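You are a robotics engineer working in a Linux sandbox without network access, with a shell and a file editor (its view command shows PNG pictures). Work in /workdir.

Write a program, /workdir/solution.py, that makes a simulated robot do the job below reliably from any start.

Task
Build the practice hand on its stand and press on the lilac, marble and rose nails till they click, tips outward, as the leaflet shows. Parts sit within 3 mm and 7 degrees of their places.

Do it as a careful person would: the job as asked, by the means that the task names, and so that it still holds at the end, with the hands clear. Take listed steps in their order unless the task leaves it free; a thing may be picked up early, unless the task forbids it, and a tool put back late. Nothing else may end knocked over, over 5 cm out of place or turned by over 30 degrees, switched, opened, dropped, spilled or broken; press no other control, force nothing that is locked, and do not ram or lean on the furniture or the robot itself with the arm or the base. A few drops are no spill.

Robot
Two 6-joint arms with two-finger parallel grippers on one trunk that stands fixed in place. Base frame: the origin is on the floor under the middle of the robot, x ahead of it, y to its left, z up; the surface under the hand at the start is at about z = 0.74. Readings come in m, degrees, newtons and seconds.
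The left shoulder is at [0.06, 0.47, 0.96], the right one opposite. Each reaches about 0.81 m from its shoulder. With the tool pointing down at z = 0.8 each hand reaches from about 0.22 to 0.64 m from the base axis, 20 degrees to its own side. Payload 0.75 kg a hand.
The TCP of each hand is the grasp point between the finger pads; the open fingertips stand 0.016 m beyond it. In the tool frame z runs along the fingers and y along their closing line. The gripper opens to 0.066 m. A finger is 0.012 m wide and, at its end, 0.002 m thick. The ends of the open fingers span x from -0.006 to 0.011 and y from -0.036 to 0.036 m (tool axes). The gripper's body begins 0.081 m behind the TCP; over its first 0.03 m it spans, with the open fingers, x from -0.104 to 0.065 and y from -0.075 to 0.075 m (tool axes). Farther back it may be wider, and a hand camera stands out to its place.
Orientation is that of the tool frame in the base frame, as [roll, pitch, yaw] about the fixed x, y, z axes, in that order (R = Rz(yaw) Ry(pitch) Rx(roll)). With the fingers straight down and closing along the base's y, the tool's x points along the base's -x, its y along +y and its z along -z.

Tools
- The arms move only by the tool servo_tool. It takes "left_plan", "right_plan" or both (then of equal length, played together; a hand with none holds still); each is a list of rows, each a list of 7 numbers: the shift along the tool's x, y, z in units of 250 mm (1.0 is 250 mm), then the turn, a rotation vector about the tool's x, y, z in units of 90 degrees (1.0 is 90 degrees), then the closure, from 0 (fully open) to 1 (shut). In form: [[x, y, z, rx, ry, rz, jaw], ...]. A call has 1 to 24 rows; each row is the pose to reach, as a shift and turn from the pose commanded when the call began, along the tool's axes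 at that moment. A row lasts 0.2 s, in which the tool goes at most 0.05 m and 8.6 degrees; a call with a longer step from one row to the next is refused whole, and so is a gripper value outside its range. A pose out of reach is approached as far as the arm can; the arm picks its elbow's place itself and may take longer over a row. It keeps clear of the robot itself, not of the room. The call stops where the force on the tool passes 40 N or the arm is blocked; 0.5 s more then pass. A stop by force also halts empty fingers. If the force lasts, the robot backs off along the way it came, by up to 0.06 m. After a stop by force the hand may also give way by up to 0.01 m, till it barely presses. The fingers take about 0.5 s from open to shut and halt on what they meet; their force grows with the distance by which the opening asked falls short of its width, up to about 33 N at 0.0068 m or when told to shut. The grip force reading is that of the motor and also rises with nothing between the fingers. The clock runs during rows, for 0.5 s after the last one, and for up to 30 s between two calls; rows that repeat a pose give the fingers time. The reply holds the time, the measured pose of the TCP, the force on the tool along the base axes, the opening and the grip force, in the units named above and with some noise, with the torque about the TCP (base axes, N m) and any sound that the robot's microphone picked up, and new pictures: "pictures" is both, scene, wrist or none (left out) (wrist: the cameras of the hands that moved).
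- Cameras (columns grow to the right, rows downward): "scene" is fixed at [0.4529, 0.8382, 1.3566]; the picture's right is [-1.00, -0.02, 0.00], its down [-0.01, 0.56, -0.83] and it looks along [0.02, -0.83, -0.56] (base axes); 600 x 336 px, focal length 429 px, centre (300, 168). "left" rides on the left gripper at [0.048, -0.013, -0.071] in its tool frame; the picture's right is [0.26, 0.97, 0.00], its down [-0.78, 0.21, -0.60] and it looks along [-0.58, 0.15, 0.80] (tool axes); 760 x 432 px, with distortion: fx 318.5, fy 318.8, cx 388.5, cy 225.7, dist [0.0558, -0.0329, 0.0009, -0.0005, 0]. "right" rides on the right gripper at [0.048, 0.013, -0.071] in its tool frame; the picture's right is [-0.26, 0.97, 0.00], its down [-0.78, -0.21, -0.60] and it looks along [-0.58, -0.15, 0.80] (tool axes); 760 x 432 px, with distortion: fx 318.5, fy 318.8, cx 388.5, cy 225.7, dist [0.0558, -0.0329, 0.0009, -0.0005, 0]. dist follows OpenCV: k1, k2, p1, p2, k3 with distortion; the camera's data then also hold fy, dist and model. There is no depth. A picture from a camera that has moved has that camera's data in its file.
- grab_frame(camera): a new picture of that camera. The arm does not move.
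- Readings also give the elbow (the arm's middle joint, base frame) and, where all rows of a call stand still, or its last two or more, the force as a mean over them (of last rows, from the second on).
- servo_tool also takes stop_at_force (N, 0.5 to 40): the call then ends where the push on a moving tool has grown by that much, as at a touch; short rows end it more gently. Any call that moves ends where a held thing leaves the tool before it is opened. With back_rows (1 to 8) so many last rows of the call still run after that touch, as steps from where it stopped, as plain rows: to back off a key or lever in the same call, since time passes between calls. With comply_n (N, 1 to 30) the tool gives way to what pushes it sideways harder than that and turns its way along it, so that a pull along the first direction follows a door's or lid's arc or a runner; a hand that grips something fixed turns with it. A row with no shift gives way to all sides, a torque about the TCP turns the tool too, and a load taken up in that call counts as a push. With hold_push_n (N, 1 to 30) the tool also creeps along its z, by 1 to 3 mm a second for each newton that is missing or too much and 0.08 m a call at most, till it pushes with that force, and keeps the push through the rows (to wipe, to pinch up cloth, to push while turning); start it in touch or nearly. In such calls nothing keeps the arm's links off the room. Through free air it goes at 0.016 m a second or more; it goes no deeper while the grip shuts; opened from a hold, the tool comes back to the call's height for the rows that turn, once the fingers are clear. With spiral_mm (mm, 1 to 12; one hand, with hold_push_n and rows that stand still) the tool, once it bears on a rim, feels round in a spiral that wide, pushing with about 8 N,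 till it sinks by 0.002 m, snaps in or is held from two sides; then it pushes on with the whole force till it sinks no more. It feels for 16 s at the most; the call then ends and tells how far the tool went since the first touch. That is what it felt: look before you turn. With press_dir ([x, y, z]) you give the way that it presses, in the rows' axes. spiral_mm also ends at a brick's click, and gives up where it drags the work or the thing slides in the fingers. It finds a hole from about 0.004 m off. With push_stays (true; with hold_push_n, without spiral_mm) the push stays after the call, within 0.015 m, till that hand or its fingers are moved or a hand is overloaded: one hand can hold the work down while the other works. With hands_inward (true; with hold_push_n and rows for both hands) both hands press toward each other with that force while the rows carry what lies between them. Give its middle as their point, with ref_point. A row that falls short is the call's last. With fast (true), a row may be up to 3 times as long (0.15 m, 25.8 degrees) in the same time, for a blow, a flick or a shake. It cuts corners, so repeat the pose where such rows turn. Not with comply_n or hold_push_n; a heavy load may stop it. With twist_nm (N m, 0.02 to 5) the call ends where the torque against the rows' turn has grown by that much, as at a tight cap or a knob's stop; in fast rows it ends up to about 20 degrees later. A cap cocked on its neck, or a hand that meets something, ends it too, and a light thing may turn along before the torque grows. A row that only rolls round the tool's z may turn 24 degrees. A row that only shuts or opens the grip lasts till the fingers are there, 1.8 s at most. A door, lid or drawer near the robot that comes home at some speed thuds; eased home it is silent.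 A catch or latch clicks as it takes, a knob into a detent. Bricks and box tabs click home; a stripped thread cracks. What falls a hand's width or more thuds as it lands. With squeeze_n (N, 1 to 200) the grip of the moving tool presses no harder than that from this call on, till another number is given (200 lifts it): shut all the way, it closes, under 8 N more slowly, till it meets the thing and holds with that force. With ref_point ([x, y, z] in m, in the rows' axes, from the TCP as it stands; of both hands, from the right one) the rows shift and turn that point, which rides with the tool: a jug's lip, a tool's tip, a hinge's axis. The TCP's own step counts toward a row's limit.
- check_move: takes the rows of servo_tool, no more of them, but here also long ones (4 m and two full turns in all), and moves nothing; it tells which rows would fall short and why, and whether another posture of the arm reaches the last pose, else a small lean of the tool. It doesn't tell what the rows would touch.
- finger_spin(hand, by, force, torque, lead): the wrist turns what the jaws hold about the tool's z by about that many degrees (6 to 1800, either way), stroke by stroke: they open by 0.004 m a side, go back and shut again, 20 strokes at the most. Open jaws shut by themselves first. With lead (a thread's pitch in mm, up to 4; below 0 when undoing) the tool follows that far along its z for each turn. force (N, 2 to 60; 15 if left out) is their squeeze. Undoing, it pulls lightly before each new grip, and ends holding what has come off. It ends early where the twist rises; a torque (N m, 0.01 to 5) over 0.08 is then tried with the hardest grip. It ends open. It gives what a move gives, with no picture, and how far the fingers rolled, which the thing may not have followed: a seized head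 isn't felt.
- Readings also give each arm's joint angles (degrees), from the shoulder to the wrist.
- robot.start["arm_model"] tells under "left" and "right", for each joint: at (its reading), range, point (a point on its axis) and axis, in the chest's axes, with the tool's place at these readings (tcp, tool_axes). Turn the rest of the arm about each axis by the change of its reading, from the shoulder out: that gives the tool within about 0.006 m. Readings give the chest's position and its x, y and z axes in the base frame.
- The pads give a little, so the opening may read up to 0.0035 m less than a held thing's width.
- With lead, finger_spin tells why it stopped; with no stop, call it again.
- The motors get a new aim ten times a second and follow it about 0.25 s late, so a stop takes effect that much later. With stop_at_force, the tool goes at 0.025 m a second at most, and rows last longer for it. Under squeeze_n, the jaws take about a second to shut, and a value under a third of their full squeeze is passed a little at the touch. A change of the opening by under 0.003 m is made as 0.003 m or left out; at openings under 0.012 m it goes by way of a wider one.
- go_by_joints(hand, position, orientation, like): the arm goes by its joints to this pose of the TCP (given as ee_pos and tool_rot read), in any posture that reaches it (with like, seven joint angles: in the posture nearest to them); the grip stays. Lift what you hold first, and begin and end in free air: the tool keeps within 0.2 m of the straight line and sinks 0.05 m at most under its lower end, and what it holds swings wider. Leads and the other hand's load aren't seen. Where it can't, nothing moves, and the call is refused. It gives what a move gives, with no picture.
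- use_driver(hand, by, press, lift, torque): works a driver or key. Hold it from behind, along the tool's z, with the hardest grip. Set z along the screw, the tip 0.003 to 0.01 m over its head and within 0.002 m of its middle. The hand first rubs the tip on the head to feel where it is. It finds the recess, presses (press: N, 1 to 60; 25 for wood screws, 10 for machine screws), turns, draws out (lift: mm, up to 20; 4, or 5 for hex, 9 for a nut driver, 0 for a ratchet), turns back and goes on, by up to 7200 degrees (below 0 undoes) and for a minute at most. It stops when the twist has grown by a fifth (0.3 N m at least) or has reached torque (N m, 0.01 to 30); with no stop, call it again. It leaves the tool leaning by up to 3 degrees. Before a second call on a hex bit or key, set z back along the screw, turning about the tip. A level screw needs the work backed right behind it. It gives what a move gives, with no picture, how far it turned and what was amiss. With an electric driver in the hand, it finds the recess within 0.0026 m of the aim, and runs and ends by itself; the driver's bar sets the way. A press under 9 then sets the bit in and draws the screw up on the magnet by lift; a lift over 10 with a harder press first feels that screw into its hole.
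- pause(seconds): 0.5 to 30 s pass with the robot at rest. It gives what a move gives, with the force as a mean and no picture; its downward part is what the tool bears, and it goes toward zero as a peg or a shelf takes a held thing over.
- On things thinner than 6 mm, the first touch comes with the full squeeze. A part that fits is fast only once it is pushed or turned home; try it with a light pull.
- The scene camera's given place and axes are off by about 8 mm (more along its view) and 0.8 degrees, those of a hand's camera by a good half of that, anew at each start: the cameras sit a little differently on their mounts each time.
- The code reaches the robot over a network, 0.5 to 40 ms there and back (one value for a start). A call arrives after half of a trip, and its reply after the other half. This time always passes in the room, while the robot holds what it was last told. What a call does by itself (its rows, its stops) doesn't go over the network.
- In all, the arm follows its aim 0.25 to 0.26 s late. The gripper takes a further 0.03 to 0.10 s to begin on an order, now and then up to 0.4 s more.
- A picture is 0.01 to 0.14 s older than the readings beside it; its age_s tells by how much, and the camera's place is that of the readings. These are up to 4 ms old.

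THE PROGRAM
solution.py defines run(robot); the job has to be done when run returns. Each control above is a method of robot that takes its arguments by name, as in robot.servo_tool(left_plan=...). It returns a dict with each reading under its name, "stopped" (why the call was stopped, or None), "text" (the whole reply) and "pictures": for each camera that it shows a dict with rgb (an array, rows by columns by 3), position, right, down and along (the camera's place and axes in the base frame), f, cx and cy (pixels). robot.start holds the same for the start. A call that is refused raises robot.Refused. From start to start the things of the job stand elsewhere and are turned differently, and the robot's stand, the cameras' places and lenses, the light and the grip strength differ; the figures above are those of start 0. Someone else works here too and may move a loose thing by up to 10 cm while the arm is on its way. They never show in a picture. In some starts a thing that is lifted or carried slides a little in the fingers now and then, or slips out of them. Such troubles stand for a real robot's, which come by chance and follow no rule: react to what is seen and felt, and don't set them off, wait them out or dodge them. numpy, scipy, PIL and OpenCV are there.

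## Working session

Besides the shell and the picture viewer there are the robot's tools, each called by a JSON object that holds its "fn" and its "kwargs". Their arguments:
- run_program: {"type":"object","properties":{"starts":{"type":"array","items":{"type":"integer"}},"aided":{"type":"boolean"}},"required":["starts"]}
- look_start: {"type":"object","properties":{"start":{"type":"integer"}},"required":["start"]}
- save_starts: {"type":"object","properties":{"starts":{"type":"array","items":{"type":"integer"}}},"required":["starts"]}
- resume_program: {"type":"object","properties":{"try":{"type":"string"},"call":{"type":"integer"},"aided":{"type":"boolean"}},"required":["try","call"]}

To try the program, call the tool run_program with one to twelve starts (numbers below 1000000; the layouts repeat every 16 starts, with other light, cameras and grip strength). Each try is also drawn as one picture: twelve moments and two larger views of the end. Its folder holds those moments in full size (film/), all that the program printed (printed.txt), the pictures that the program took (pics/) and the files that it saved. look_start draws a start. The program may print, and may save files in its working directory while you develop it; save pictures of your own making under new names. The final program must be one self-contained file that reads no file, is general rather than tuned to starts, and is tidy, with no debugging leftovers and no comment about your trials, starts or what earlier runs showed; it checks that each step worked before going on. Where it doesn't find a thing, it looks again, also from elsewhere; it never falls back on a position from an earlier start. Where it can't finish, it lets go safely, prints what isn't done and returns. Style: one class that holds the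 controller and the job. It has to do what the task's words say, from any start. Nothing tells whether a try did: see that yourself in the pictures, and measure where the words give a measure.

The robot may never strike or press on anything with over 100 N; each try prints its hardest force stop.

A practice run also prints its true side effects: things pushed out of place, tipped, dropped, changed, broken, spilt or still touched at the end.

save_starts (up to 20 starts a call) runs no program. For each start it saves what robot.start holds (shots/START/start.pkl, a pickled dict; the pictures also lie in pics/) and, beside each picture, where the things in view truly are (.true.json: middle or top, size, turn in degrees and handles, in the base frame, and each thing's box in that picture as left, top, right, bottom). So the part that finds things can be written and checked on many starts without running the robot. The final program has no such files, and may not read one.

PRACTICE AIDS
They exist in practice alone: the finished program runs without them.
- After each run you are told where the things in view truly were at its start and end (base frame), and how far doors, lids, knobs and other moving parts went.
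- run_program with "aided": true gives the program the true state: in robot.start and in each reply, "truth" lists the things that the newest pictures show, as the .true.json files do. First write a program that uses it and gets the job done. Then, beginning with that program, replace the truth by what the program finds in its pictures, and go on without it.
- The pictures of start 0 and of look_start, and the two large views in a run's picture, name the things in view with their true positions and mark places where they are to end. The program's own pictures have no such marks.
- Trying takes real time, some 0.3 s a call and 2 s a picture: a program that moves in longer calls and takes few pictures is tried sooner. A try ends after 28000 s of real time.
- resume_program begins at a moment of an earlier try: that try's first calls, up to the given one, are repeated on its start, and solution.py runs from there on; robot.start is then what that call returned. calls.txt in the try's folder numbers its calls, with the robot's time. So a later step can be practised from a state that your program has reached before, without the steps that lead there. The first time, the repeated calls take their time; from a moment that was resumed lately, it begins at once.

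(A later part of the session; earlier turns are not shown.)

```bash
cd /workdir && cat src/b2_pictures.py src/b3_kinds.py
```

```text
# ---------------------------------------------------------------- pictures

SHAPE_ERROR = 0.15 * MM


def project(view, points):
    """Pixels of points given in the camera frame; points out of sight fall far outside."""
    z = np.maximum(points[..., 2], 1e-4)
    x, y = points[..., 0] / z, points[..., 1] / z
    near = x * x + y * y < 2.5
    r = np.minimum(x * x + y * y, 2.5)
    k1, k2, p1, p2 = view.dist[:4]
    gain = 1 + k1 * r + k2 * r * r
    u = x * gain + near * (2 * p1 * x * y + p2 * (r + 2 * x * x))
    v = y * gain + near * (2 * p2 * x * y + p1 * (r + 2 * y * y))
    return np.stack([u, v], -1) * view.focal + view.centre


def sample(image, pixels):
    pixels = np.clip(pixels, -99, 9999).astype(np.float32)
    return cv2.remap(image, pixels[..., 0], pixels[..., 1], cv2.INTER_LINEAR, borderMode=cv2.BORDER_REPLICATE)


def in_frame(view, pixels, margin=3):
    return np.all((pixels > margin) & (pixels < np.array(view.rgb.shape[1::-1]) - 1 - margin), axis=-1)


def colours(rgb):
    """Logarithmic brightness, red against green and blue against green."""
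    log = np.log(cv2.GaussianBlur(rgb.astype(np.float32), (0, 0), 1.0) + 8)
    return log.mean(2), log[..., 0] - log[..., 1], log[..., 2] - log[..., 1]


def camera_tint(rgb):
    """The camera's colour cast, judged by the wooden table top."""
    light, u, v = colours(rgb)
    wood = (u - v > 0.25) & (u + v < 0.05) & (light > 4.3) & (rgb.max(2) < 245)
    if wood.mean() < 0.03:
        return 0.0, 0.0
    return np.clip([np.median(u[wood]) - 0.19, np.median(v[wood]) + 0.235], -0.08, 0.08).tolist()


def develop(picture, tint):
    """A picture with its lens data and, for each tone, a map of where it shows."""
    light, u, v = colours(picture['rgb'])
    u, v = u - tint[0], v - tint[1]
    warm = expit((0.07 - v + u) / 0.025)
    maps = {
        SKIN: expit((u + 1.05 * v - 0.02) / 0.02) * expit((u - 0.14) / 0.02) * expit(-v / 0.03) * expit((light - 3.7) / 0.12),
        WHITE: expit((v + 0.10) / 0.025) * expit((0.15 - u) / 0.025) * warm * expit((light - 4.45) / 0.12),
        BOARD: expit((v - u - 0.07) / 0.03) * expit((0.03 - u) / 0.02),
        PURPLE: expit((u + v - 0.26) / 0.06) * expit((v - 0.5 * u - 0.02) / 0.04) * expit((u - 0.06) / 0.03),
        ROSE: expit((u + v - 0.42) / 0.06) * expit((0.5 * u - v) / 0.04),
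        PALE: np.clip((0.35 - np.hypot(1.4 * u, v)) / 0.2, 0, 1) * warm * expit((light - 4.0) / 0.15),
        WOOD: ((np.abs(u - 0.19) < 0.07) & (np.abs(v + 0.235) < 0.09) & (light > 4.3)).astype(np.float32),
    }
    return Bag(rgb=cv2.GaussianBlur(picture['rgb'].astype(np.float32), (0, 0), 0.7), maps=maps,
               focal=np.array([picture['f'], picture.get('fy', picture['f'])]),
               centre=np.array([picture['cx'], picture['cy']]), dist=np.asarray(picture.get('dist', np.zeros(5))))


def outline(view, body, T, scene, gap=3.0):
    """Visible outline points of a body at T in the camera frame, and how a twist of it moves them in the picture."""
    eye = inv(T)[:3, 3]
    facing = np.einsum('efk,ek->ef', body.normals, eye - body.edges[:, 0]) > 0
    rim = (facing[:, 0] != facing[:, 1]) & (body.tones[body.owner] != HIDDEN)
    ends, owner = body.edges[rim], body.owner[rim]
    seen = apply(T, ends)
    length = norm(np.diff(seen[..., :2] / np.maximum(seen[..., 2:], 0.03), axis=1)[:, 0], axis=1) * view.focal[0]
    total = np.r_[0, np.cumsum(np.minimum(length, 1500))]
    at = np.arange(gap / 2, total[-1], gap)
    e = np.searchsorted(total, at, side='right') - 1
    along = ends[e, 1] - ends[e, 0]
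    points = ends[e, 0] + along * ((at - total[e]) / np.diff(total)[e])[:, None]
    out = np.cross(along, points - eye)
    out *= (np.sign(np.sum(out * (points - body.middles[owner[e]]), 1)) / norm(out, axis=1))[:, None]
    rays, tone = apply(T, points + 0.25 * MM * out), body.tones[owner[e]]
    pixels = project(view, apply(T, points))
    keep = np.isinf(first_met([(body, T)], rays)[0])
    whole = max(keep.sum(), 1)
    depth, behind = first_met(scene, rays)
    blends = (behind == tone) | (behind == HIDDEN) | (tone == PALE) & np.isin(behind, (WHITE, GREY))
    keep = in_frame(view, pixels) & (rays[:, 2] > 0.02) & ~blends & ((depth - 1) * norm(rays, axis=1) > -1.5 * MM)
    points, along, rays, pixels, tone = (a[keep] for a in (points, along, rays, pixels, tone))
    moves = np.stack([project(view, apply(T, points + 1e-6 * axis)) - pixels for axis in np.eye(3)], 2) / 1e-6
    tangent = np.einsum('nik,nk->ni', moves, along)
    normal = tangent[:, ::-1] * [1, -1] / np.maximum(norm(tangent, axis=1), 1e-9)[:, None]
    normal *= np.sign(np.sum(normal * (project(view, rays) - pixels), 1))[:, None]
    moves = np.concatenate([moves, np.cross(points[:, None], moves)], 2)
    return Bag(points=points, pixels=pixels, normal=normal, tone=tone, shown=len(points) / whole,
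               moves=moves, J=np.einsum('nik,ni->nk', moves, normal))


def shape_noise(rim):
    """How a model's errors and a picture's blur shift neighbouring outline points alike (square pixels)."""
    scale = norm(rim.J[:, :3], axis=1) * SHAPE_ERROR
    return np.outer(scale, scale) * np.exp(-0.5 * cdist(rim.points, rim.points, 'sqeuclidean') / 0.012 ** 2) + 0.25 ** 2


def find_edges(view, rim, reach):
    """For each outline point the edges met along its normal: offsets in pixels and how well each fits its tone."""
    steps = np.arange(-reach - 4, reach + 5)
    line = rim.pixels[:, None] + steps[None, :, None] * rim.normal[:, None]
    side = rim.normal[:, None, ::-1] * [1.3, -1.3]
    rgb = (sample(view.rgb, line - side) + sample(view.rgb, line) + sample(view.rgb, line + side)) / 3
    n = len(steps)

    def window(a, start):
        return sum(a[:, 4 + k:n - 4 + k] for k in range(start, start + 3)) / 3

    fit = np.zeros((len(line), n - 8))
    light = np.log(rgb.mean(2) + 8)
    darker = window(light, 1) - window(light, -3)
    for tone in np.unique(rim.tone):
        rows = rim.tone == tone
        if tone in view.maps:
            member = sample(view.maps[tone], line[rows])
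            inside = (window(member, -4) + window(member, -3)) / 2
            outside = (window(member, 1) + window(member, 2)) / 2
            fit[rows] = np.clip(1.4 * (inside - outside), 0, 1) ** 2
        elif tone == DARK:
            fit[rows] = np.clip(darker[rows] / 0.5, 0, 1) ** 2 * expit((window(light[rows], 1) - 4.25) / 0.06)
        else:
            fit[rows] = np.clip(darker[rows] / 0.15, 0, 1) ** 2
    change = rgb[:, 2:] - rgb[:, :-2]
    hue = np.outer(rim.tone == SKIN, (4, -8, 4)) + np.outer(rim.tone == PALE, (3, 0, -3))
    slope = np.hypot(norm(change, axis=2), np.einsum('nsk,nk->ns', change, hue))
    before, peak, after = slope[:, 2:-4], slope[:, 3:-3], slope[:, 4:-2]
    offset = steps[4:-4] + np.clip(0.5 * (before - after) / np.minimum(before - 2 * peak + after, -1e-6), -0.5, 0.5)
    strongest = cv2.dilate(peak, np.ones((1, 7), np.uint8))
    fit *= (peak >= before) & (peak > after) & in_frame(view, line[:, 4:-4], 2)
    return offset, fit * (peak / np.maximum(strongest, 1e-6)) ** 2 * peak / (peak + 8)


def nearest_edge(offset, fit, expected, width):
    """The offset of the edge near where it is expected, and a weight from 0 to 1 for there being one."""
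    weight = fit * np.exp(-0.5 * ((offset - expected[:, None]) / width) ** 2)
    total = weight.sum(1)
    return (weight * offset).sum(1) / np.maximum(total, 1e-9), total / (total + 0.12)


def search(view, bodies, covers, doubt):
    """Samples twists of the bodies widely for those at which their outlines best enclose their tones."""
    rims = [outline(view, body, T, bodies + covers, 6) for body, T in bodies]
    variances, axes = np.linalg.eigh(doubt)
    root = axes * np.sqrt(np.maximum(variances, 0))
    moves = np.vstack([rim.moves @ root[6 * k:6 * k + 6] for k, rim in enumerate(rims)])
    main = np.linalg.svd(moves.reshape(-1, len(doubt)), full_matrices=False)[2][:6].T
    pixels, normal, tones = (np.concatenate([getattr(rim, name) for rim in rims]) for name in ('pixels', 'normal', 'tone'))
    maps = {tone: cv2.GaussianBlur(view.maps[tone], (0, 0), 2) for tone in set(tones) & set(view.maps)}
    dice = np.random.default_rng(0)
    draws = dice.normal(0, 1.5, (4000, 6))
    for _ in range(5):
        at = pixels + np.einsum('nik,dk->dni', moves @ main, draws, optimize=True)
        contrast = sum((sample(member, (at - 4 * normal)[:, tones == tone]) - sample(member, (at + 4 * normal)[:, tones == tone])).sum(1)
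                       for tone, member in maps.items())
        best = draws[np.argsort(0.003 * np.sum(draws ** 2, 1) - contrast / len(tones))[:30]]
        draws = np.vstack([best, dice.choice(best, 800) + dice.multivariate_normal(np.zeros(6), 0.25 * np.cov(best.T), 800)])
    return (root @ main @ best[0]).reshape(-1, 6)


def align(view, bodies, covers, doubt, widely=False):
    """Fits (body, pose) pairs, whose twists have the joint covariance doubt, to the edges in a picture."""
    count = len(bodies)
    twists, reach = (search(view, bodies, covers, doubt), np.full(count, 10)) if widely else (np.zeros((count, 6)), None)
    for _ in range(6):
        placed = [(body, T @ from_twist(twist)) for (body, T), twist in zip(bodies, twists)]
        rims = [outline(view, body, T, placed + covers) for body, T in placed]
        if reach is None:
            blocks = [doubt[6 * k:6 * k + 6, 6 * k:6 * k + 6] for k in range(count)]
            reach = np.array([np.sqrt(np.max(np.sum(rim.J @ block * rim.J, 1), initial=0)) for rim, block in zip(rims, blocks)])
            reach = np.clip(2 * reach + 2, 5, 40)
        edges = [find_edges(view, rim, int(far)) if len(rim.J) else None for rim, far in zip(rims, reach)]
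        start, noises = twists.copy(), [shape_noise(rim) for rim in rims]
        for share in (0.5, 0.35, 0.25, 0.18):
            H, pull, hits = np.zeros((6 * count, 6 * count)), np.zeros((count, 6)), np.zeros(count)
            for k, rim in enumerate(rims):
                if edges[k]:
                    width = max(reach[k] * share, 0.9)
                    offset, weight = nearest_edge(*edges[k], rim.J @ (twists[k] - start[k]), width)
                    weighted = solve(noises[k] + np.diag((1.5 * width) ** 2 / (weight + 1e-6)), rim.J).T
                    H[6 * k:6 * k + 6, 6 * k:6 * k + 6] = weighted @ rim.J
                    pull[k], hits[k] = weighted @ (offset + rim.J @ start[k]), weight.mean()
            twists = (doubt @ solve(np.eye(6 * count) + H @ doubt, pull.ravel())).reshape(-1, 6)
        if reach.max() <= 4:
            break
        reach = np.maximum(reach * 0.5, 4)
    score = np.average(hits, weights=[len(rim.J) ** 0.5 + 1e-6 for rim in rims])
    return Bag(twists=twists, H=H, pull=pull.ravel(), hits=hits, rims=rims, score=score)


def stencil(body, tone, yaw, grid, cells):
    """A body seen from above on a grid: +1 where it has the tone, and as much below 0 in a band around that."""
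    mask = np.zeros((2 * cells + 1,) * 2, np.uint8)
    for corners in (c for c, own in zip(body.corners, body.tones) if own == tone):
        hull = cv2.convexHull((apply(spin('z', yaw), corners - body.centre)[:, :2] / grid + cells).astype(np.float32))
        cv2.fillConvexPoly(mask, np.round(hull * 8).astype(np.int32), 1, shift=3)
    mask = cv2.erode(mask, np.ones((2, 2), np.uint8)) if mask.sum() > 60 else mask
    band = cv2.dilate(mask, np.ones((9, 9), np.uint8)) - cv2.dilate(mask, np.ones((3, 3), np.uint8))
    return (mask / mask.sum() - band / band.sum()).astype(np.float32)


def candidates(view, camera, scene, kind, most, leaflet):
    """Poses on the table at which a picture looks like a thing of this kind, leaving out what the scene explains."""
    body, grid = kind.body, kind.grid * MM
    height = TABLE + kind.lies[0] * MM
    xs, ys = np.arange(0.2, 0.78, grid), np.arange(-0.52, 0.52, grid)
    rays = apply(inv(camera), np.stack(np.broadcast_arrays(xs[None], ys[:, None], height + body.centre[2]), -1))
    pixels = project(view, rays)
    free = in_frame(view, pixels) & (norm(rays, axis=2) < 0.5)
    if leaflet is not None:
        free &= (xs[None] < leaflet[0] + 0.03) | (np.abs(ys[:, None] - leaflet[1]) > 0.26)
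    depth, met = first_met(scene, rays[free])
    free[free] = depth > 0.995
    layers = [(tone, share, ((sample(view.maps[tone], pixels) - 0.5) * free).astype(np.float32)) for tone, share in kind.tones]
    rows, columns = np.nonzero(cv2.blur(layers[0][2], (5, 5)) > 0.25)
    if not len(rows):
        return []
    cells = int(body.radius / grid) + 5
    y0, x0 = max(rows.min() - cells, 0), max(columns.min() - cells, 0)
    window = np.s_[y0:rows.max() + cells, x0:columns.max() + cells]
    yaws = np.arange(0, 360, kind.yaw_step)
    scores = np.array([sum(share * cv2.filter2D(layer[window], -1, stencil(body, tone, yaw, grid, cells),
                                                borderType=cv2.BORDER_CONSTANT) for tone, share, layer in layers) for yaw in yaws])
    best, found = scores.max(0), []
    while len(found) < most and best.max() > kind.likeness:
        row, column = np.unravel_index(best.argmax(), best.shape)
        T = pose((xs[x0 + column], ys[y0 + row], height)) @ spin('z', yaws[scores[:, row, column].argmax()])
        found.append(T @ pose(-body.centre * (1, 1, 0)))
        cv2.circle(best, (int(column), int(row)), int(0.7 * body.radius / grid), 0, -1)
    return found


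def floor_votes(view, camera, scene, floor):
    """Where on a grid a picture shows the table top ending towards the robot, and where a board (+) or none (-)."""
    rays = apply(inv(camera), floor)
    pixels = project(view, rays)
    free = in_frame(view, pixels)
    free[free] = np.isinf(first_met(scene, rays[free])[0])
    log = np.log(sample(view.rgb, pixels) + 8)
    ends = np.roll(sample(view.maps[WOOD], pixels), -1, 0) * (norm(log - np.roll(log, 2, 0), axis=2) > 0.2)
    return np.array([ends * cv2.erode(free.astype(np.uint8), np.ones((7, 5), np.uint8)), free * (sample(view.maps[BOARD], pixels) - 0.3)])
# ---------------------------------------------------------------- the things

def kind_of(name, body, tones, grid, yaw_step, likeness, lies, doubt, variants=(), **more):
    """lies: height of the origin over the table (mm), first the likeliest; variants: poses that look much alike."""
    about = pose(body.centre)
    return Bag(name=name, body=body, tones=tones, grid=grid, yaw_step=yaw_step, likeness=likeness, lies=lies, doubt=doubt,
               variants=[about @ turn @ inv(about) for turn in variants], **more)


def finger_kind(name, length, half_width, half_height):
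    return kind_of(name, finger_shape(length, half_width, half_height), ((SKIN, 0.75), (PALE, 0.25)), 2, 6, 0.45,
                   half_height + np.array([3, 0, 6, 10]), spread((8, 8, 4), (6, 6, 6)),
                   [spin('y', roll) for roll in (90, -90, 180)], group='finger', length=length, width=2 * half_width + 0.5)


def nail_kind(name, tone):
    return kind_of(name, nail_shape(tone), ((tone, 1),), 1.5, 15, 0.55, np.array([18, 0, 6, 10]), spread((6, 6, 9), (4, 4, 12)),
                   [spin('z', 180)], group='nail', width=14.2)


FLAT = spread((12, 12, 0.2), (0.1, 0.1, 5))
STAND = kind_of('stand', stand_shape(), ((WHITE, 1),), 4, 5, 0.4, [0], FLAT, [spin('z', a) for a in (90, 180, 270)], group='stand', width=36)
CRADLE = kind_of('cradle bar', cradle_shape(), ((PURPLE, 1),), 3, 5, 0.5, np.array([4, 0, 6, 10]), spread((8, 8, 4), (7, 5, 6)),
                 [spin('z', 180)], group='cradle', width=23.5)
PALM = kind_of('palm', palm_shape(), ((SKIN, 1),), 3, 10, 0.5, np.array([5, 0, 6, 10]), spread((8, 8, 3), (3, 3, 9)),
               [spin('z', a) for a in range(30, 360, 30)], group='palm', width=53.5)
LONG = finger_kind('long finger', 84.25, 8.05, 8)
MEDIUM = finger_kind('medium finger', 74.15, 8.05, 8)
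SHORT = finger_kind('short finger', 58.15, 7.33, 8)
THUMB = finger_kind('thumb', 56.2, 9.58, 8.95)
MARBLE, LILAC, ROSY = nail_kind('marble nail', PALE), nail_kind('lilac nail', PURPLE), nail_kind('rose nail', ROSE)
KINDS = STAND, CRADLE, PALM, LONG, MEDIUM, MEDIUM, SHORT, THUMB, MARBLE, MARBLE, LILAC, LILAC, ROSY


def kinds_like(kind):
    return list({other.name: other for other in KINDS if other.group == kind.group}.values())
```

```bash
cd /workdir && cat src/b4_grips.py src/b5_steps.py src/c_head.py src/d_arm.py
```

```text
# ---------------------------------------------------------------- the gripper's shape and its grips (mm)

TIP = shift(3, 0, 16)
PAD_BEYOND_TIP = 1.7
WRIST = np.array([0, 0, -0.2])
# rail, jaw roots, motor, bracket, camera and wrist
BLOCKS = (((-20, 30), (-75, 75), (-104, -77)), ((-33, 30), (-45, 45), (-77, -45)), ((-35, 20), (-24, 24), (-140, -104)),
          ((-108, -35), (-26, 26), (-142, -96)), ((30, 66), (-27, 27), (-98, -70)), ((-36, 36), (-36, 36), (-220, -140)))
HOUSING = np.vstack([box(*(np.linspace(low, high, 2 + (high - low) // 26) for low, high in block)) for block in BLOCKS]) * MM
BLADE = np.array([(x, y, z) for z, left, right, inner, outer in
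                  (np.array([16, -1.9, 8, 0, 1.75]) + share * np.array([-58, -20.7, 11.5, 5.6, 25]) for share in np.linspace(0, 1, 14) ** 2)
                  for x in np.linspace(left, right, 5) for y in (inner, outer)]) * MM


def jaw_points(width):
    return np.vstack([(BLADE + (0, width * MM / 2, 0)) * (1, side, 1) for side in (1, -1)])


def lowest_corner(tool):
    """The point of the fingertips, in the tool frame, that first meets a level surface."""
    return apply(TIP, np.array([-5 * np.clip(tool[2, 0] / 0.15, -1, 1), 0, PAD_BEYOND_TIP]) * MM)


OTHER_HAND = shape(*[(box(*(np.add(span, (-8, 8)) for span in block)), DARK) for block in BLOCKS], (jaw_points(28) / MM, DARK))


def distance_to(body, points):
    """How far points, given in the body's frame, at least lie outside it."""
    return np.maximum.reduceat(points @ body.planes[:, :3].T + body.planes[:, 3], body.first, axis=1).min()


def grips_at(spots, watched=(0, 0, 0), askew=False):
    """Tool poses in a part's frame for spots (x, y, z of the fingertips, heading, cost), flipped and leant.

    A grip costs more if the camera faces away from the watched point. Askew grips only serve to bring a part nearer.
    """
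    grips = []
    for (x, y, z, yaw, cost), flip, lean in product(spots, (0, 180), range(-48, 49, 8)):
        T = shift(x, y, z + 5 * abs(np.sin(lean * DEG))) @ spin('z', yaw + flip) @ spin('y', -lean) @ DOWN @ inv(TIP)
        blind = apply(inv(T), np.array(watched) * MM)[0] > 20 * MM
        grips.append(Bag(T=T, cost=cost + (lean / 20) ** 2 + 2 * blind, crowding=0, askew=askew))
    return grips


def grips_for(kind):
    if kind is STAND:
        return grips_at([(-10, 21, 28, 90, 0), (-10, 21, 28, 0, 0)], (-10, 21, 28))
    if kind is CRADLE:
        return grips_at([(126 * np.sin(a * DEG), 120 - 126 * np.cos(a * DEG), 5, a, (a / 8) ** 2) for a in (0, 7, -7, 14, -14)])
    if kind is PALM:
        return grips_at([(0.5, 51, 7, 90, 0)])
    if kind.group == 'nail':
        return nail_grips(4, -1) + grips_at([(0, 0, -1, 90 + a, 12) for a in (25, -25)], askew=True)
    spots = [(0, -y, z, 90, ((y - 28) / 12) ** 2 + cost) for y in np.arange(22, kind.length - 22, 9) for z, cost in ((-4, 0), (-1.5, 4))]
    return grips_at(spots, (0, 16, 0)) + grips_at([(0, -28, -4, 90 + a, abs(a) / 2) for a in (20, -20, 40, -40)], askew=True)


def nail_grips(y, z):
    """Leaning out over the nail's tip leaves room for the hand that holds the palm."""
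    grips = grips_at([(0, y, z, 90, 0)], (0, 40, 0))
    for grip in grips:
        grip.crowding = np.clip(26 - np.arcsin(grip.T[1, 2]) / DEG, 0, 30) / 3
    return grips


for _kind in KINDS:
    _kind.grips = grips_for(_kind)
ROOT_GRIPS = grips_at([(0, -7, -4, 90, 0)], (0, -30, 0))
NAIL_PRESSES = nail_grips(0, 0)
PALM_HOLDS = grips_at([(x, y, 24.1 + PAD_BEYOND_TIP, yaw, 0) for yaw in range(0, 180, 20)
                       for x, y in ((0, -42), (20, -38), (-20, -38), (0, -22), (24, -14), (-20, -18), (0, 0))], (0, -15, 24))
# ---------------------------------------------------------------- the leaflet's steps (mm)

def finger_seat(angle):
    return shift(0, 22.9, 12) @ spin('z', angle) @ shift(y=-88.3)


def nail_seat(finger):
    return shift(0, 5.1 - finger.length, 2.8)


NAIL_TOP = np.array([0, 4.5, 5.2]) * MM
NAIL_PROUD = 1.5

# name, kind of part, what it goes on, its seat in the frame of that
STEPS = (
    ('cradle bar', CRADLE, 'stand', shift(-10, -68.2, 8.8)),
    ('palm', PALM, 'stand', shift(-10.3, 27.8, 23.0)),
    ('middle finger', LONG, 'palm', finger_seat(7)),
    ('index finger', MEDIUM, 'palm', finger_seat(21)),
    ('ring finger', MEDIUM, 'palm', finger_seat(-7)),
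    ('little finger', SHORT, 'palm', finger_seat(-21)),
    ('thumb', THUMB, 'palm', shift(47.3, -18.6, 12) @ spin('z', 52)),
    ('middle nail', MARBLE, 'middle finger', nail_seat(LONG)),
    ('ring nail', MARBLE, 'ring finger', nail_seat(MEDIUM)),
    ('index nail', LILAC, 'index finger', nail_seat(MEDIUM)),
    ('little nail', LILAC, 'little finger', nail_seat(SHORT)),
    ('thumb nail', ROSY, 'thumb', nail_seat(THUMB)),
)

# out: the way that a part comes off; depth: how far it engages; point: where it engages; way: stations before the seat;
# play: how loosely it sits
FITS = {
    'cradle': Bag(out=np.array([0, 0, 1]), depth=8.3, point=(0, 0, 0), way=((0, 0, 28), (0, 0, 13)), play=spread(0.4, 0.5)),
    'palm': Bag(out=np.array([0, 0, 1]), depth=14.5, point=(0, -7, 0), way=((0, 0, 34), (0, 0, 19)), play=spread(0.4, (0.5, 0.5, 1))),
    'finger': Bag(out=np.array([0, -1, 0]), depth=17.3, point=(0, 17, 0), way=((0, -25, 18), (0, -22, 3)),
                  play=spread((0.4, 2, 0.4), (0.5, 1.5, 1.5))),
    'nail': Bag(out=np.array([0, 0, 1]), depth=1, point=(0, 0, 0), way=((0, -2, 20), (0, -1, 7)), play=spread(1, 2)),
}
# ---------------------------------------------------------------- the robot

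JOINTS = [0, 1, 3, 4, 5, 6]
REACH = 0.590
STIFFNESS = np.array([3, 3.3, 6.6, 0.4, 1.0, 0.14]) / DEG
JITTER = np.array([0.06, 0.14, 0.2, 0.17, 0.2, 0.15]) * DEG
WOBBLE = spread(0.5, 0.2)
ARM_SPREAD = np.r_[np.array([2, 1.5, 1.5, 3, 3, 3]) * DEG, spread(2, 0.5), 0.03, 0.03, 0.03, WOBBLE, spread(5, 0.5)]
MODEL_SPREAD = spread(0.1, 0.1)
TOUCH = 7
# the front and the top of the robot's own platform, which the hands keep clear of
PLATFORM = np.array([0.185, 0.85])
PRESS_DEPTH = 35
RELAY_COST = 8
SCORE, COST = attrgetter('score'), attrgetter('cost')
# x, y on the arm's own side, distance, heading and pitch of the first looks
SURVEY = ((0.46, 0.03, 0.28, -45, 5), (0.44, 0.21, 0.30, 0, -20), (0.54, 0.21, 0.28, -10, -10),
          (0.43, 0.29, 0.27, -75, -15), (0.45, 0.15, 0.26, 60, -10))
GROUPS = 'stand', 'palm', 'cradle', 'finger', 'nail'


class Setback(Exception):
    """A step did not work out and has to be begun again."""


class HandBuilder:
    def __init__(self, robot):
        self.robot = robot
        self.left, self.right = self.arms = self.make_arm('left', 1), self.make_arm('right', -1)
        self.things = [Bag(kind=kind, T=None, parent=None, last=None, seen=None, hit=0, best_hit=0, shown=0) for kind in KINDS]
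        self.stand = self.things[0]
        end = 0
        for item, size in [(arm, len(ARM_SPREAD)) for arm in self.arms] + [(thing, 6) for thing in self.things]:
            item.slots = np.arange(end, end + size)
            end += size
        self.doubt = np.diag(np.r_[ARM_SPREAD, ARM_SPREAD, np.zeros(6 * len(KINDS))] ** 2)
        self.steps = {'stand': Bag(name='stand', thing=self.stand, on=None, done=True, failures=0)}
        for name, kind, on, seat in STEPS:
            self.steps[name] = Bag(name=name, kind=kind, on=self.steps[on], seat=seat, fit=FITS[kind.group],
                                   thing=None, done=False, failures=0)
        self.table_edge = self.leaflet = None
        self.boards, self.posts = [], []
        self.clicks = 0
        self.shunned = Counter()
        self.take_readings(robot.start)
    # ------------------------------------------------------------ arm model

    def make_arm(self, name, side):
        start = self.robot.start
        model = start['arm_model'][name]
        chest = np.array(start['chest position'])
        axes = np.array(model['axis'])[JOINTS]
        tool = Rotation.from_matrix(np.array(model['tool_axes']).T).as_matrix()
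        camera = Rotation.from_matrix(np.array([[0.2564 * side, 0.9666, 0], [-0.7757, 0.2058 * side, -0.5967],
                                                [-0.5765, 0.1529 * side, 0.8026]]).T).as_matrix()
        return Bag(name=name, side=side, at=np.array(model['at'])[JOINTS] * DEG,
                   limits=np.array(model['range'])[JOINTS] * DEG, points=np.array(model['point'])[JOINTS] + chest,
                   axes=axes / norm(axes, axis=1)[:, None], tool=pose(model['tcp'] + chest, tool),
                   mount=pose((0.0483, -0.0126 * side, -0.0708), camera), errors=np.zeros(len(ARM_SPREAD)),
                   q=None, aim=None, jaw=0.0, push=0, load=None, tint=None)

    def chain(self, arm, q):
        """The tool's pose as it is read at these joint angles, and its Jacobian in the base frame."""
        T, axes, points = np.eye(4), [], []
        for axis, point, angle in zip(arm.axes, arm.points, q - arm.at):
            axes.append(T[:3, :3] @ axis)
            points.append(apply(T, point))
            R = rotation(axis * angle)
            T = T @ pose(point - R @ point, R)
        T = T @ arm.tool
        axes = np.array(axes)
        return T, np.vstack([np.cross(axes, T[:3, 3] - np.array(points)).T, axes.T])

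    def leverage(self, T, J):
        """How far each joint lifts the weight of the hand."""
        return J[2] + np.cross(J[3:].T, -0.12 * T[:3, 2])[:, 2]

    def error_basis(self, T, J):
        """How joint offsets, a tool offset, sag and local play move the true tool, as twists in its own frame."""
        own = np.kron(np.eye(2), T[:3, :3].T) @ J
        return np.c_[own, np.eye(6), (own * self.leverage(T, J))[:, [1, 2, 4]], np.eye(6), np.zeros((6, 6))]

    def true_chain(self, arm, q):
        T, J = self.chain(arm, q)
        return T @ from_twist(self.error_basis(T, J) @ arm.errors), J

    def tool(self, arm):
        return self.true_chain(arm, arm.q)[0]

    def miss(self, T, goal):
        return np.r_[goal[:3, 3] - T[:3, 3], Rotation.from_matrix(goal[:3, :3] @ T[:3, :3].T).as_rotvec()]

    def joints_for(self, arm, goal, seed=None):
        """Joint angles that bring the true tool to the goal, or None."""
        wrist = apply(goal, WRIST) - arm.points[1]
        if norm(wrist) > REACH + 0.012:
            return None
        q = seed
        if q is None:
            bearing = np.arctan2(wrist[1], wrist[0])
            bend = np.arccos(min(norm(wrist) / 0.606, 0.99))
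            q = np.array([-arm.side * bearing, np.pi / 2 - bend, 2 * bend, 0, np.pi / 2 - bend, 0])
            q[5] = to_twist(inv(self.chain(arm, q)[0]) @ goal)[5] * np.sign(arm.axes[5] @ arm.tool[:3, 2])
        for _ in range(25):
            T, J = self.true_chain(arm, q)
            error = self.miss(T, goal)
            if norm(error) < 2e-5:
                break
            step = solve(J.T @ J + 1e-5 * np.eye(6), J.T @ error)
            q = q + step * min(1, 0.4 / np.abs(step).max())
        else:
            return None
        if seed is None:
            q[5] = (q[5] + np.pi) % (2 * np.pi) - np.pi
        inside = np.all((q > arm.limits[:, 0] + 4 * DEG) & (q < arm.limits[:, 1] - 4 * DEG))
        return q if inside and q[2] > 14 * DEG and q[4] > 10 * DEG else None

    def dead_band(self, arm, q):
        """Middle and half width of the range of (command - angle) within which friction holds each joint."""
        lever = -self.leverage(*self.chain(arm, q))
        middle = np.array([0, -0.03 - 2.95 * lever[1], -1.1 * lever[2], 0, 0, 0])
        half = np.array([0.13, 0.45 + 1.42 * lever[1], 0.45, 0.2, 0.25, 0.15])
        return middle * DEG, half * DEG

    # ------------------------------------------------------------ arm motion

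    def take_readings(self, reply):
        self.reply = reply
        self.clicks += any(line.startswith('heard') and ('snap' in line or 'click' in line) for line in reply['text'].splitlines())
        for arm in self.arms:
            read = pose(reply[arm.name + '_ee_pos'],
                        Rotation.from_euler('xyz', reply[arm.name + '_tool_rot'], degrees=True).as_matrix())
            q = np.array(reply[arm.name + '_joint angles'])[JOINTS] * DEG
            T, J = self.chain(arm, q)
            weight = spread(0.1, 0.04) ** -2
            q += solve(J.T * weight @ J + np.eye(6) / (0.05 * DEG) ** 2, J.T * weight @ self.miss(T, read))
            if arm.q is not None:
                self.forget_play(arm, np.exp(-norm(q - arm.q) / (40 * DEG)))
            arm.q = q
            arm.width = reply[arm.name + '_gripper_width'] / MM
            if arm.aim is None:
                arm.aim = arm.q + self.dead_band(arm, arm.q)[0]

    def send(self, arm, aims, **options):
        """Commands joint angles, one row each."""
        back = inv(self.chain(arm, arm.aim)[0])
        scale = np.repeat([0.25, np.pi / 2], 3)
        rows = [[*map(float, to_twist(back @ self.chain(arm, q)[0]) / scale), float(arm.jaw)] for q in aims]
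        reply = self.robot.servo_tool(**{arm.name + '_plan': rows}, **options)
        self.take_readings(reply)
        arm.aim = arm.q if reply['stopped'] or 'out of reach' in reply['text'] else aims[-1]
        if arm.load and arm.jaw == 1 and (arm.width < 2 or 'left the tool' in (reply['stopped'] or '')):
            thing, arm.load = arm.load, None
            self.lose(thing)
            raise Setback(f'the {thing.kind.name} slipped out')
        if reply['stopped']:
            raise Setback(f'the {arm.name} hand was stopped')
        return reply

    def drive(self, arm, path):
        """Runs through joint angles, adding to each command what friction takes from it; notes if it then bears on something."""
        self.relax(arm)
        before, way = arm.q, np.zeros(6)
        offset = arm.aim - arm.q - self.dead_band(arm, arm.q)[0]
        moved = np.abs(np.array(path) - arm.q).max(0) > 0.01 * DEG
        aims = []
        for q in path:
            way = np.where(np.abs(q - before) > 0.01 * DEG, np.sign(q - before), way)
            middle, half = self.dead_band(arm, q)
            if not aims:
                aims.append(arm.q + self.dead_band(arm, arm.q)[0] + offset + 0.8 * way * half)
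            aims.append(q + middle + offset + way * half)
            before = q
        aims += [aims[-1]] * 2 + [before + middle + offset]
        aims = self.short_steps(arm, aims)
        while len(aims) > 24:
            self.send(arm, aims[:20])
            aims = aims[20:]
        push = self.send(arm, aims)[arm.name + '_ft_force'][2]
        if push > TOUCH:
            arm.push = push
        else:
            arm.aim = np.where(moved, arm.q + self.dead_band(arm, arm.q)[0], arm.aim)

    def short_steps(self, arm, aims):
        """Splits rows that would go farther than a row may."""
        rows, last = [], arm.aim
        for q in aims:
            step = self.miss(self.chain(arm, last)[0], self.chain(arm, q)[0])
            n = int(max(norm(step[:3]) / 0.046, norm(step[3:]) / (8 * DEG))) + 1
            rows += [last + (q - last) * k / n for k in range(1, n + 1)]
            last = q
        return rows

    def straight(self, arm, q0, q1, step):
        """Joint angles along a straight line of the tool, in steps of so many millimetres."""
        T0, T1 = self.true_chain(arm, q0)[0], self.true_chain(arm, q1)[0]
        n = int(max(norm(T1[:3, 3] - T0[:3, 3]) / (step * MM), np.abs(q1 - q0).max() / (7 * DEG))) + 1
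        path = []
        for share in np.arange(1, n) / n:
            q = q0 + (q1 - q0) * share
            T = self.true_chain(arm, q)[0]
            T[:3, 3] = T0[:3, 3] + (T1[:3, 3] - T0[:3, 3]) * share
            exact = self.joints_for(arm, T, q)
            path.append(q if exact is None else exact)
        return path + [q1]

    def move(self, arm, goal, step=6):
        """Moves the true tool straight to a pose."""
        q = self.joints_for(arm, goal, arm.q)
        if q is None:
            raise Setback('out of reach')
        self.drive(arm, self.straight(arm, arm.q, q, step))

    def settle(self, arm, goal, point=(0, 0, 0), within=(0.5, 0.5, 1.0), frame=np.eye(3), tries=12):
        """Brings a point that rides with the tool to its place, to so many millimetres along the frame's axes.

        It goes no lower than where it touches something, and tells how far that is above the place (mm).
        """
        weight = 1 / spread(within, 1.5)
        turn = np.kron(np.eye(2), frame.T)
        raised = 0
        for _ in range(tries):
            if arm.push:
                self.relax(arm)
                raised = max(raised, (apply(self.tool(arm), point) - apply(goal, point))[2] / MM + 0.3)
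            T, J = self.true_chain(arm, arm.q)
            error = self.miss(T, goal)
            error[:3] = apply(above(goal, raised), point) - apply(T, point)
            error = weight * (turn @ error)
            if np.abs(error).max() < 1:
                break
            J[:3] += np.cross(J[3:].T, T[:3, :3] @ point).T
            J = weight[:, None] * (turn @ J)
            options = []
            for count in range(1, 7):
                for chosen in map(list, combinations(range(6), count)):
                    step = np.zeros(6)
                    step[chosen] = np.linalg.lstsq(J[:, chosen], error, rcond=None)[0]
                    options.append((norm(error - J @ step) ** 2 + norm(J[:, chosen] * JITTER[chosen]) ** 2, step))
            left, step = min(options, key=lambda option: option[0])
            if left > 0.9 * error @ error and np.abs(error).max() < 1.6:
                break
            self.drive(arm, [arm.q + step])
        if norm(apply(above(goal, raised), point) - apply(self.tool(arm), point)) > 6 * MM:
            raise Setback(f'the {arm.name} hand does not get to its place')
        return raised

    def press(self, arm, goal, point, force):
        """Bears down by so many newtons more with a point that rides with the tool, keeping it over its place."""
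        T, J = self.true_chain(arm, arm.q)
        level = self.joints_for(arm, above(goal, (apply(T, point) - apply(goal, point))[2] / MM), arm.q)
        step = np.zeros(6) if level is None else 0.5 * (level - arm.q)
        kick = 0.5 * self.dead_band(arm, arm.q)[1] * np.sign(step) * (np.abs(step) > 0.05 * DEG)
        step += J.T @ np.r_[0, 0, -1, np.cross(T[:3, :3] @ point, (0, 0, -1))] * force / STIFFNESS
        reply = self.send(arm, [arm.aim + step * k / 3 + kick for k in (1, 2, 3, 3, 3)] + [arm.aim + step])
        arm.push = max(reply[arm.name + '_ft_force'][2], 1)

    def bear_down(self, arm, goal, force, till=lambda: False):
        """Lowers the fingertips over their place till they bear on something with this force, or till told."""
        point = lowest_corner(goal)
        for _ in range(6 + force // 3):
            if arm.push > force - 1.5 or till():
                break
            if (apply(goal, point) - apply(self.tool(arm), point))[2] > 8 * MM:
                raise Setback(f'the {arm.name} hand finds nothing to press on')
            self.press(arm, goal, point, np.clip(force - arm.push, 2, 3 if arm.push < 4 else 6))

    def relax(self, arm):
        """Takes a push off without moving."""
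        if arm.push:
            arm.push, step = 0, arm.q + self.dead_band(arm, arm.q)[0] - arm.aim
            self.send(arm, self.short_steps(arm, [arm.aim + step * k / 4 for k in (1, 2, 3, 4)]))

    def set_jaws(self, arm, width):
        """Opens the jaws to so many millimetres; 0 grips."""
        jaw = float(np.clip(1 - width / 66, 0, 1))
        if jaw != arm.jaw:
            arm.jaw = jaw
            self.send(arm, [arm.aim])
            if width == 0:
                self.send(arm, [arm.aim] * 2)
```

```bash
cd /workdir && cat src/e_see.py
```

```text
    # ------------------------------------------------------------ knowing where things are
    # One Kalman filter holds the errors of both arms and cameras and the pose of each thing in its parent's frame.

    def forget_play(self, arm, kept):
        """The local part of an arm's error changes as the arm moves."""
        slots = arm.slots[15:21]
        arm.errors[15:21] *= kept
        self.doubt[slots] *= kept
        self.doubt[:, slots] *= kept
        self.doubt[slots, slots] += (1 - kept ** 2) * WOBBLE ** 2

    def trace(self, item):
        """Pose of an arm's tool or of a thing, and how the filter's state twists it."""
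        A = np.zeros((6, len(self.doubt)))
        if item is None:
            return np.eye(4), A
        if item is self.left or item is self.right:
            A[:, item.slots] = self.error_basis(*self.chain(item, item.q))
            return self.tool(item), A
        T, A = self.trace(item.parent)
        A = adjoint(inv(item.T)) @ A
        A[:, item.slots] += np.eye(6)
        return T @ item.T, A

    def where(self, thing):
        return self.trace(thing)[0]

    def middle(self, thing):
        return apply(self.where(thing), thing.kind.body.centre)

    def trace_camera(self, arm):
        T, A = self.trace(arm)
        mount = arm.mount @ from_twist(arm.errors[21:])
        A = adjoint(inv(mount)) @ A
        A[:, arm.slots[21:]] += np.eye(6)
        return T @ mount, A

    def correct(self, A, H, pull, noise):
        """Takes in evidence (information H, pull) about the twists A @ state, which also have their own noise."""
        gain = self.doubt @ A.T @ inv(np.eye(len(H)) + H @ (A @ self.doubt @ A.T + noise))
        step = gain @ pull
        self.doubt -= gain @ H @ A @ self.doubt
        self.doubt = (self.doubt + self.doubt.T) / 2
        for arm in self.arms:
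            arm.errors += step[arm.slots]
        for thing in self.known():
            thing.T = thing.T @ from_twist(step[thing.slots])

    def family(self, parent):
        """All things that move with a thing or an arm, or with None all those on the table."""
        children = [thing for thing in self.things if thing.T is not None and thing.parent is parent]
        return [member for child in children for member in (child, *self.family(child))]

    def known(self):
        return self.family(None) + self.family(self.left) + self.family(self.right)

    def lose(self, thing):
        thing.last = self.middle(thing)
        thing.T = thing.parent = None

    def loosen(self, thing, deviations, frame=None):
        """Allows for the thing having been moved, about its middle or about a frame given in its own."""
        about = adjoint(pose(thing.kind.body.centre) if frame is None else frame)
        self.doubt[np.ix_(thing.slots, thing.slots)] += about * deviations ** 2 @ about.T

    def declare(self, thing, T, deviations, parent=None, frame=None):
        """Starts afresh on where a thing is."""
        thing.T, thing.parent = T, parent
        self.doubt[thing.slots] = self.doubt[:, thing.slots] = 0
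        self.loosen(thing, deviations, frame)

    def hand_over(self, thing, parent):
        """From now on the thing moves with this parent."""
        (T, A), (base, B) = self.trace(thing), self.trace(parent)
        thing.T, thing.parent = inv(base) @ T, parent
        change = np.eye(len(self.doubt))
        change[thing.slots] = A - adjoint(inv(thing.T)) @ B
        self.doubt = change @ self.doubt @ change.T

    def rest(self, thing):
        """If a thing seems to lie flat on the table, a board, the stand or a post, takes that as exact."""
        T, A = self.trace(thing)
        A = (np.kron(np.eye(2), T[:3, :3]) @ A)[2:5]
        noise = np.diag([0.25 * MM, 0.5 * DEG, 0.5 * DEG]) ** 2
        doubt = A @ self.doubt @ A.T + noise
        tilt = np.cross(T[:3, 2], (0, 0, 1))[:2]
        gaps = [np.r_[TABLE + height * MM - T[2, 3], tilt] for height in thing.kind.lies]
        odds = np.array([gap @ solve(doubt, gap) for gap in gaps])
        if T[2, 2] > 0.9 and odds.min() < 9 and np.sum(odds < odds.min() + 6) == 1:
            self.correct(A, inv(noise), solve(noise, gaps[odds.argmin()]), 0)

    # ------------------------------------------------------------ seeing

    def snap(self, arm):
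        reply = self.send(arm, [arm.aim], pictures='wrist')
        return self.view_of(arm, reply['pictures'].get(arm.name) or self.robot.grab_frame(camera=arm.name)['pictures'][arm.name])

    def view_of(self, arm, picture):
        arm.tint = arm.tint or camera_tint(picture['rgb'])
        view = develop(picture, arm.tint)
        view.arm, view.q, view.width = arm, arm.q, arm.width
        return view

    def jaws_in(self, camera, shapes, arms):
        return [(shapes[side], inv(camera) @ self.tool(arm) @ shift(y=side * arm.width / 2))
                for arm in arms for side in (1, -1)]

    def scene(self, camera, things):
        """The jaws and these things in a camera's frame."""
        return self.jaws_in(camera, JAW_COVERS, self.arms) + [(thing.kind.body, inv(camera) @ self.where(thing)) for thing in things]

    def calibrate_camera(self, view):
        """Finds how the camera sits on its hand from the outline of the jaws."""
        arm = view.arm
        camera, camera_A = self.trace_camera(arm)
        tool, tool_A = self.trace(arm)
        jaws = self.jaws_in(camera, JAWS, [arm])
        A = np.vstack([adjoint(inv(T)) @ (adjoint(inv(camera) @ tool) @ tool_A - camera_A) for _, T in jaws])
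        noise = np.diag(np.tile(spread(0.05, 0.05), 2) ** 2)
        fit = align(view, jaws, [], A @ self.doubt @ A.T + noise)
        if fit.hits.min() > 0.5:
            self.correct(A, fit.H, fit.pull, noise)

    def match(self, view, things, widely=False):
        """Fits things to a picture, from where they are believed to be."""
        camera, camera_A = self.trace_camera(view.arm)
        traced = [self.trace(thing) for thing in things]
        bodies = [(thing.kind.body, inv(camera) @ T) for thing, (T, _) in zip(things, traced)]
        A = np.vstack([own - adjoint(inv(T)) @ camera_A for (_, own), (_, T) in zip(traced, bodies)])
        noise = np.diag(np.tile(MODEL_SPREAD, len(things)) ** 2)
        others = [thing for thing in self.known() if not any(thing is one for one in things)]
        fit = align(view, bodies, self.scene(camera, others), A @ self.doubt @ A.T + noise, widely)
        fit.evidence = A, fit.H, fit.pull, noise
        return fit

    def observe(self, view):
        """Refines all that is known by a picture; notes for each thing whether it was there (None: not in view)."""
        camera = self.trace_camera(view.arm)[0]
        scene = self.scene(camera, self.known())
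        in_view = []
        for thing, (body, T) in zip(self.known(), scene[4:]):
            thing.seen = None
            if len(outline(view, body, T, scene).J) >= 15:
                in_view.append(thing)
        things = in_view
        while things:
            fit = self.match(view, things)
            if fit.score < 0.7:
                wide = self.match(view, things, True)
                fit = wide if wide.score > fit.score + 0.05 else fit
            for thing, hit, rim in zip(things, fit.hits, fit.rims):
                thing.hit, thing.shown, thing.seen = hit, rim.shown, bool(hit > 0.4)
                thing.best_hit = max(thing.best_hit, hit * (rim.shown > 0.8))
            if all(thing.seen for thing in things):
                self.correct(*fit.evidence)
                break
            things = [thing for thing in things if thing.seen]
        for thing in in_view:
            if thing.hit < 0.55 and thing.shown > 0.25 and not any(arm.load is thing for arm in self.arms):
                self.follow_nudge(view, thing)
        for thing in in_view:
            if thing.T is not None and thing.parent is None and thing is not self.stand and not self.family(thing):
                if not thing.seen and thing.shown > 0.6 or self.is_double(thing):
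                    self.lose(thing)

    def follow_nudge(self, view, thing):
        """Tries whether a thing that fits its picture badly has been pushed a little."""
        before = self.doubt.copy()
        self.loosen(thing, spread((2.5, 2.5, 0.3), (0.3, 0.3, 3)))
        fit = self.match(view, [thing], True)
        if fit.hits[0] > max(thing.hit + 0.12, 0.55):
            self.correct(*fit.evidence)
            thing.hit, thing.seen = fit.hits[0], True
        else:
            self.doubt = before

    def is_double(self, thing):
        """Whether a thing is believed to lie where a like thing, which fits better, is."""
        middles = apply(self.where(thing), thing.kind.body.middles)
        return any(other is not thing and other.kind.group == thing.kind.group and other.seen and other.hit >= thing.hit
                   and distance_to(other.kind.body, apply(inv(self.where(other)), middles)) < -MM for other in self.known())

    def look(self, arm):
        view = self.snap(arm)
        if arm.load:
            self.follow_load(view)
        self.observe(view)
        self.discover(view)
        return view

    def try_pose(self, view, thing, kind, T, deviations, parent=None, frame=None):
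        """How well a picture bears out that a thing is of this kind and at about this pose; changes nothing."""
        kept = thing.kind, thing.T, thing.parent, self.doubt.copy()
        thing.kind = kind
        self.declare(thing, T, deviations, parent, frame)
        fit = self.match(view, [thing, *self.family(thing)])
        rim = fit.rims[0]
        score = np.mean([hit for hit, own in zip(fit.hits, fit.rims) if len(own.J) > 15]) if len(rim.J) > 15 else 0
        if kind is STAND and score and len(fit.rims) == 1:
            marks = rim.tone == GREY
            found = nearest_edge(*find_edges(view, rim, 4), np.zeros(len(marks)), 2.0)[1][marks]
            score = min(score, 0.2 + found.sum() / max(len(found), 20))
        middle = apply(self.where(thing) @ from_twist(fit.twists[0]), kind.body.centre)
        thing.kind, thing.T, thing.parent, self.doubt = kept
        return Bag(score=score, shown=rim.shown, T=T, fitted=T @ from_twist(fit.twists[0]), kind=kind, middle=middle)

    def follow_load(self, view):
        """Allows for a held thing having slid or swung between the pads."""
        arm, thing = view.arm, view.arm.load
        pads, play = inv(thing.T) @ TIP, spread((3, 0.4, 3), (1, 6, 1))
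        self.loosen(thing, play / (6 if thing.kind.group == 'nail' else 3), pads)
        hit = self.match(view, [thing]).hits[0]
        if hit < max(thing.hit - 0.06, 0.45):
            slides = [shift(x=x) @ TIP @ spin('y', swing) @ inv(TIP) for x, swing in product((0, 7, -7), (0, 15, -15))]
            best = max((self.try_pose(view, thing, thing.kind, slide @ thing.T, play, arm, pads) for slide in slides), key=SCORE)
            if best.score > max(hit + 0.08, 0.58):
                self.declare(thing, best.fitted, play / 2, arm, pads)

    def discover(self, view):
        """Looks in a picture for things that have not been found; like things compete for each place."""
        for group in GROUPS:
            members = [thing for thing in self.things if thing.kind.group == group]
            spare = next((thing for thing in members if thing.T is None), None)
            if spare is None:
                continue
            camera = self.trace_camera(view.arm)[0]
            scene = self.scene(camera, [thing for thing in self.known() if thing is not self.stand])
            trials = []
            for kind in kinds_like(spare.kind):
                for T in candidates(view, camera, scene, kind, len(members) + 1, self.leaflet):
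                    variants = [np.eye(4)] + (kind.variants if group != 'finger' else [])
                    trials.append(max((self.try_pose(view, spare, kind, T @ variant, kind.doubt) for variant in variants), key=SCORE))
            taken = [self.middle(thing) for thing in self.known() if thing.kind.group == group]
            for trial in sorted(trials, key=SCORE, reverse=True):
                sight = (trial.middle - camera[:3, 3]) / norm(trial.middle - camera[:3, 3])
                if trial.score > 0.5 and all(norm(np.cross(sight, other - trial.middle)) > 0.014 for other in taken):
                    taken.append(trial.middle)
                    if trial.shown > (0.9 if len(members) > 1 else 0.4):
                        self.adopt(view, trial)

    def adopt(self, view, trial):
        """Gives a place to a lost thing of the kind seen there, or to one that has fitted its own place worse."""
        loose = [thing for thing in self.things if thing.kind is trial.kind and thing.parent is None]
        thing = min(loose, key=lambda thing: -1 if thing.T is None else thing.best_hit, default=None)
        if thing and (thing.T is None or thing.best_hit < trial.score - 0.06):
            self.declare(thing, trial.T, thing.kind.doubt)
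            self.correct(*self.match(view, [thing]).evidence)
            thing.seen, thing.hit, thing.best_hit, thing.shown = True, trial.score, trial.score, trial.shown
            if thing is self.stand and self.leaflet is None:
                self.leaflet = thing.T[:2, 3] + (0.12, 0.03)

    def map_table(self, views):
        """Finds the table's front edge and the boards on it."""
        grid = 0.003
        xs, ys = np.arange(0.14, 0.66, grid), np.arange(-0.42, 0.48, grid)
        floor = np.stack(np.broadcast_arrays(xs[:, None], ys, TABLE + 0.002), -1)
        votes = 0
        for view in views:
            mount = view.arm.mount @ from_twist(view.arm.errors[21:])
            camera = self.true_chain(view.arm, view.q)[0] @ mount
            jaws = [(JAW_COVERS[side], inv(mount) @ shift(y=side * view.width / 2)) for side in (1, -1)]
            votes = votes + floor_votes(view, camera, jaws + [(body, inv(camera) @ T) for body, T in self.obstacles()], floor)
        ends = votes[0].sum(1) * (xs < 0.42)
        self.table_edge = xs[ends >= 0.6 * ends.max()].max()
        patches = cv2.morphologyEx(np.uint8((votes[1] > 0) & (xs[:, None] > self.table_edge)), cv2.MORPH_OPEN, np.ones((3, 3)))
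        for contour in cv2.findContours(patches, cv2.RETR_EXTERNAL, cv2.CHAIN_APPROX_SIMPLE)[0]:
            corners = (cv2.boxPoints(cv2.minAreaRect(contour))[:, ::-1] * grid + (xs[0], ys[0])) / MM
            if cv2.contourArea(contour) * grid ** 2 > 0.005:
                self.boards.append(shape((prism(corners, TABLE / MM, TABLE / MM + 6), BOARD)))
```

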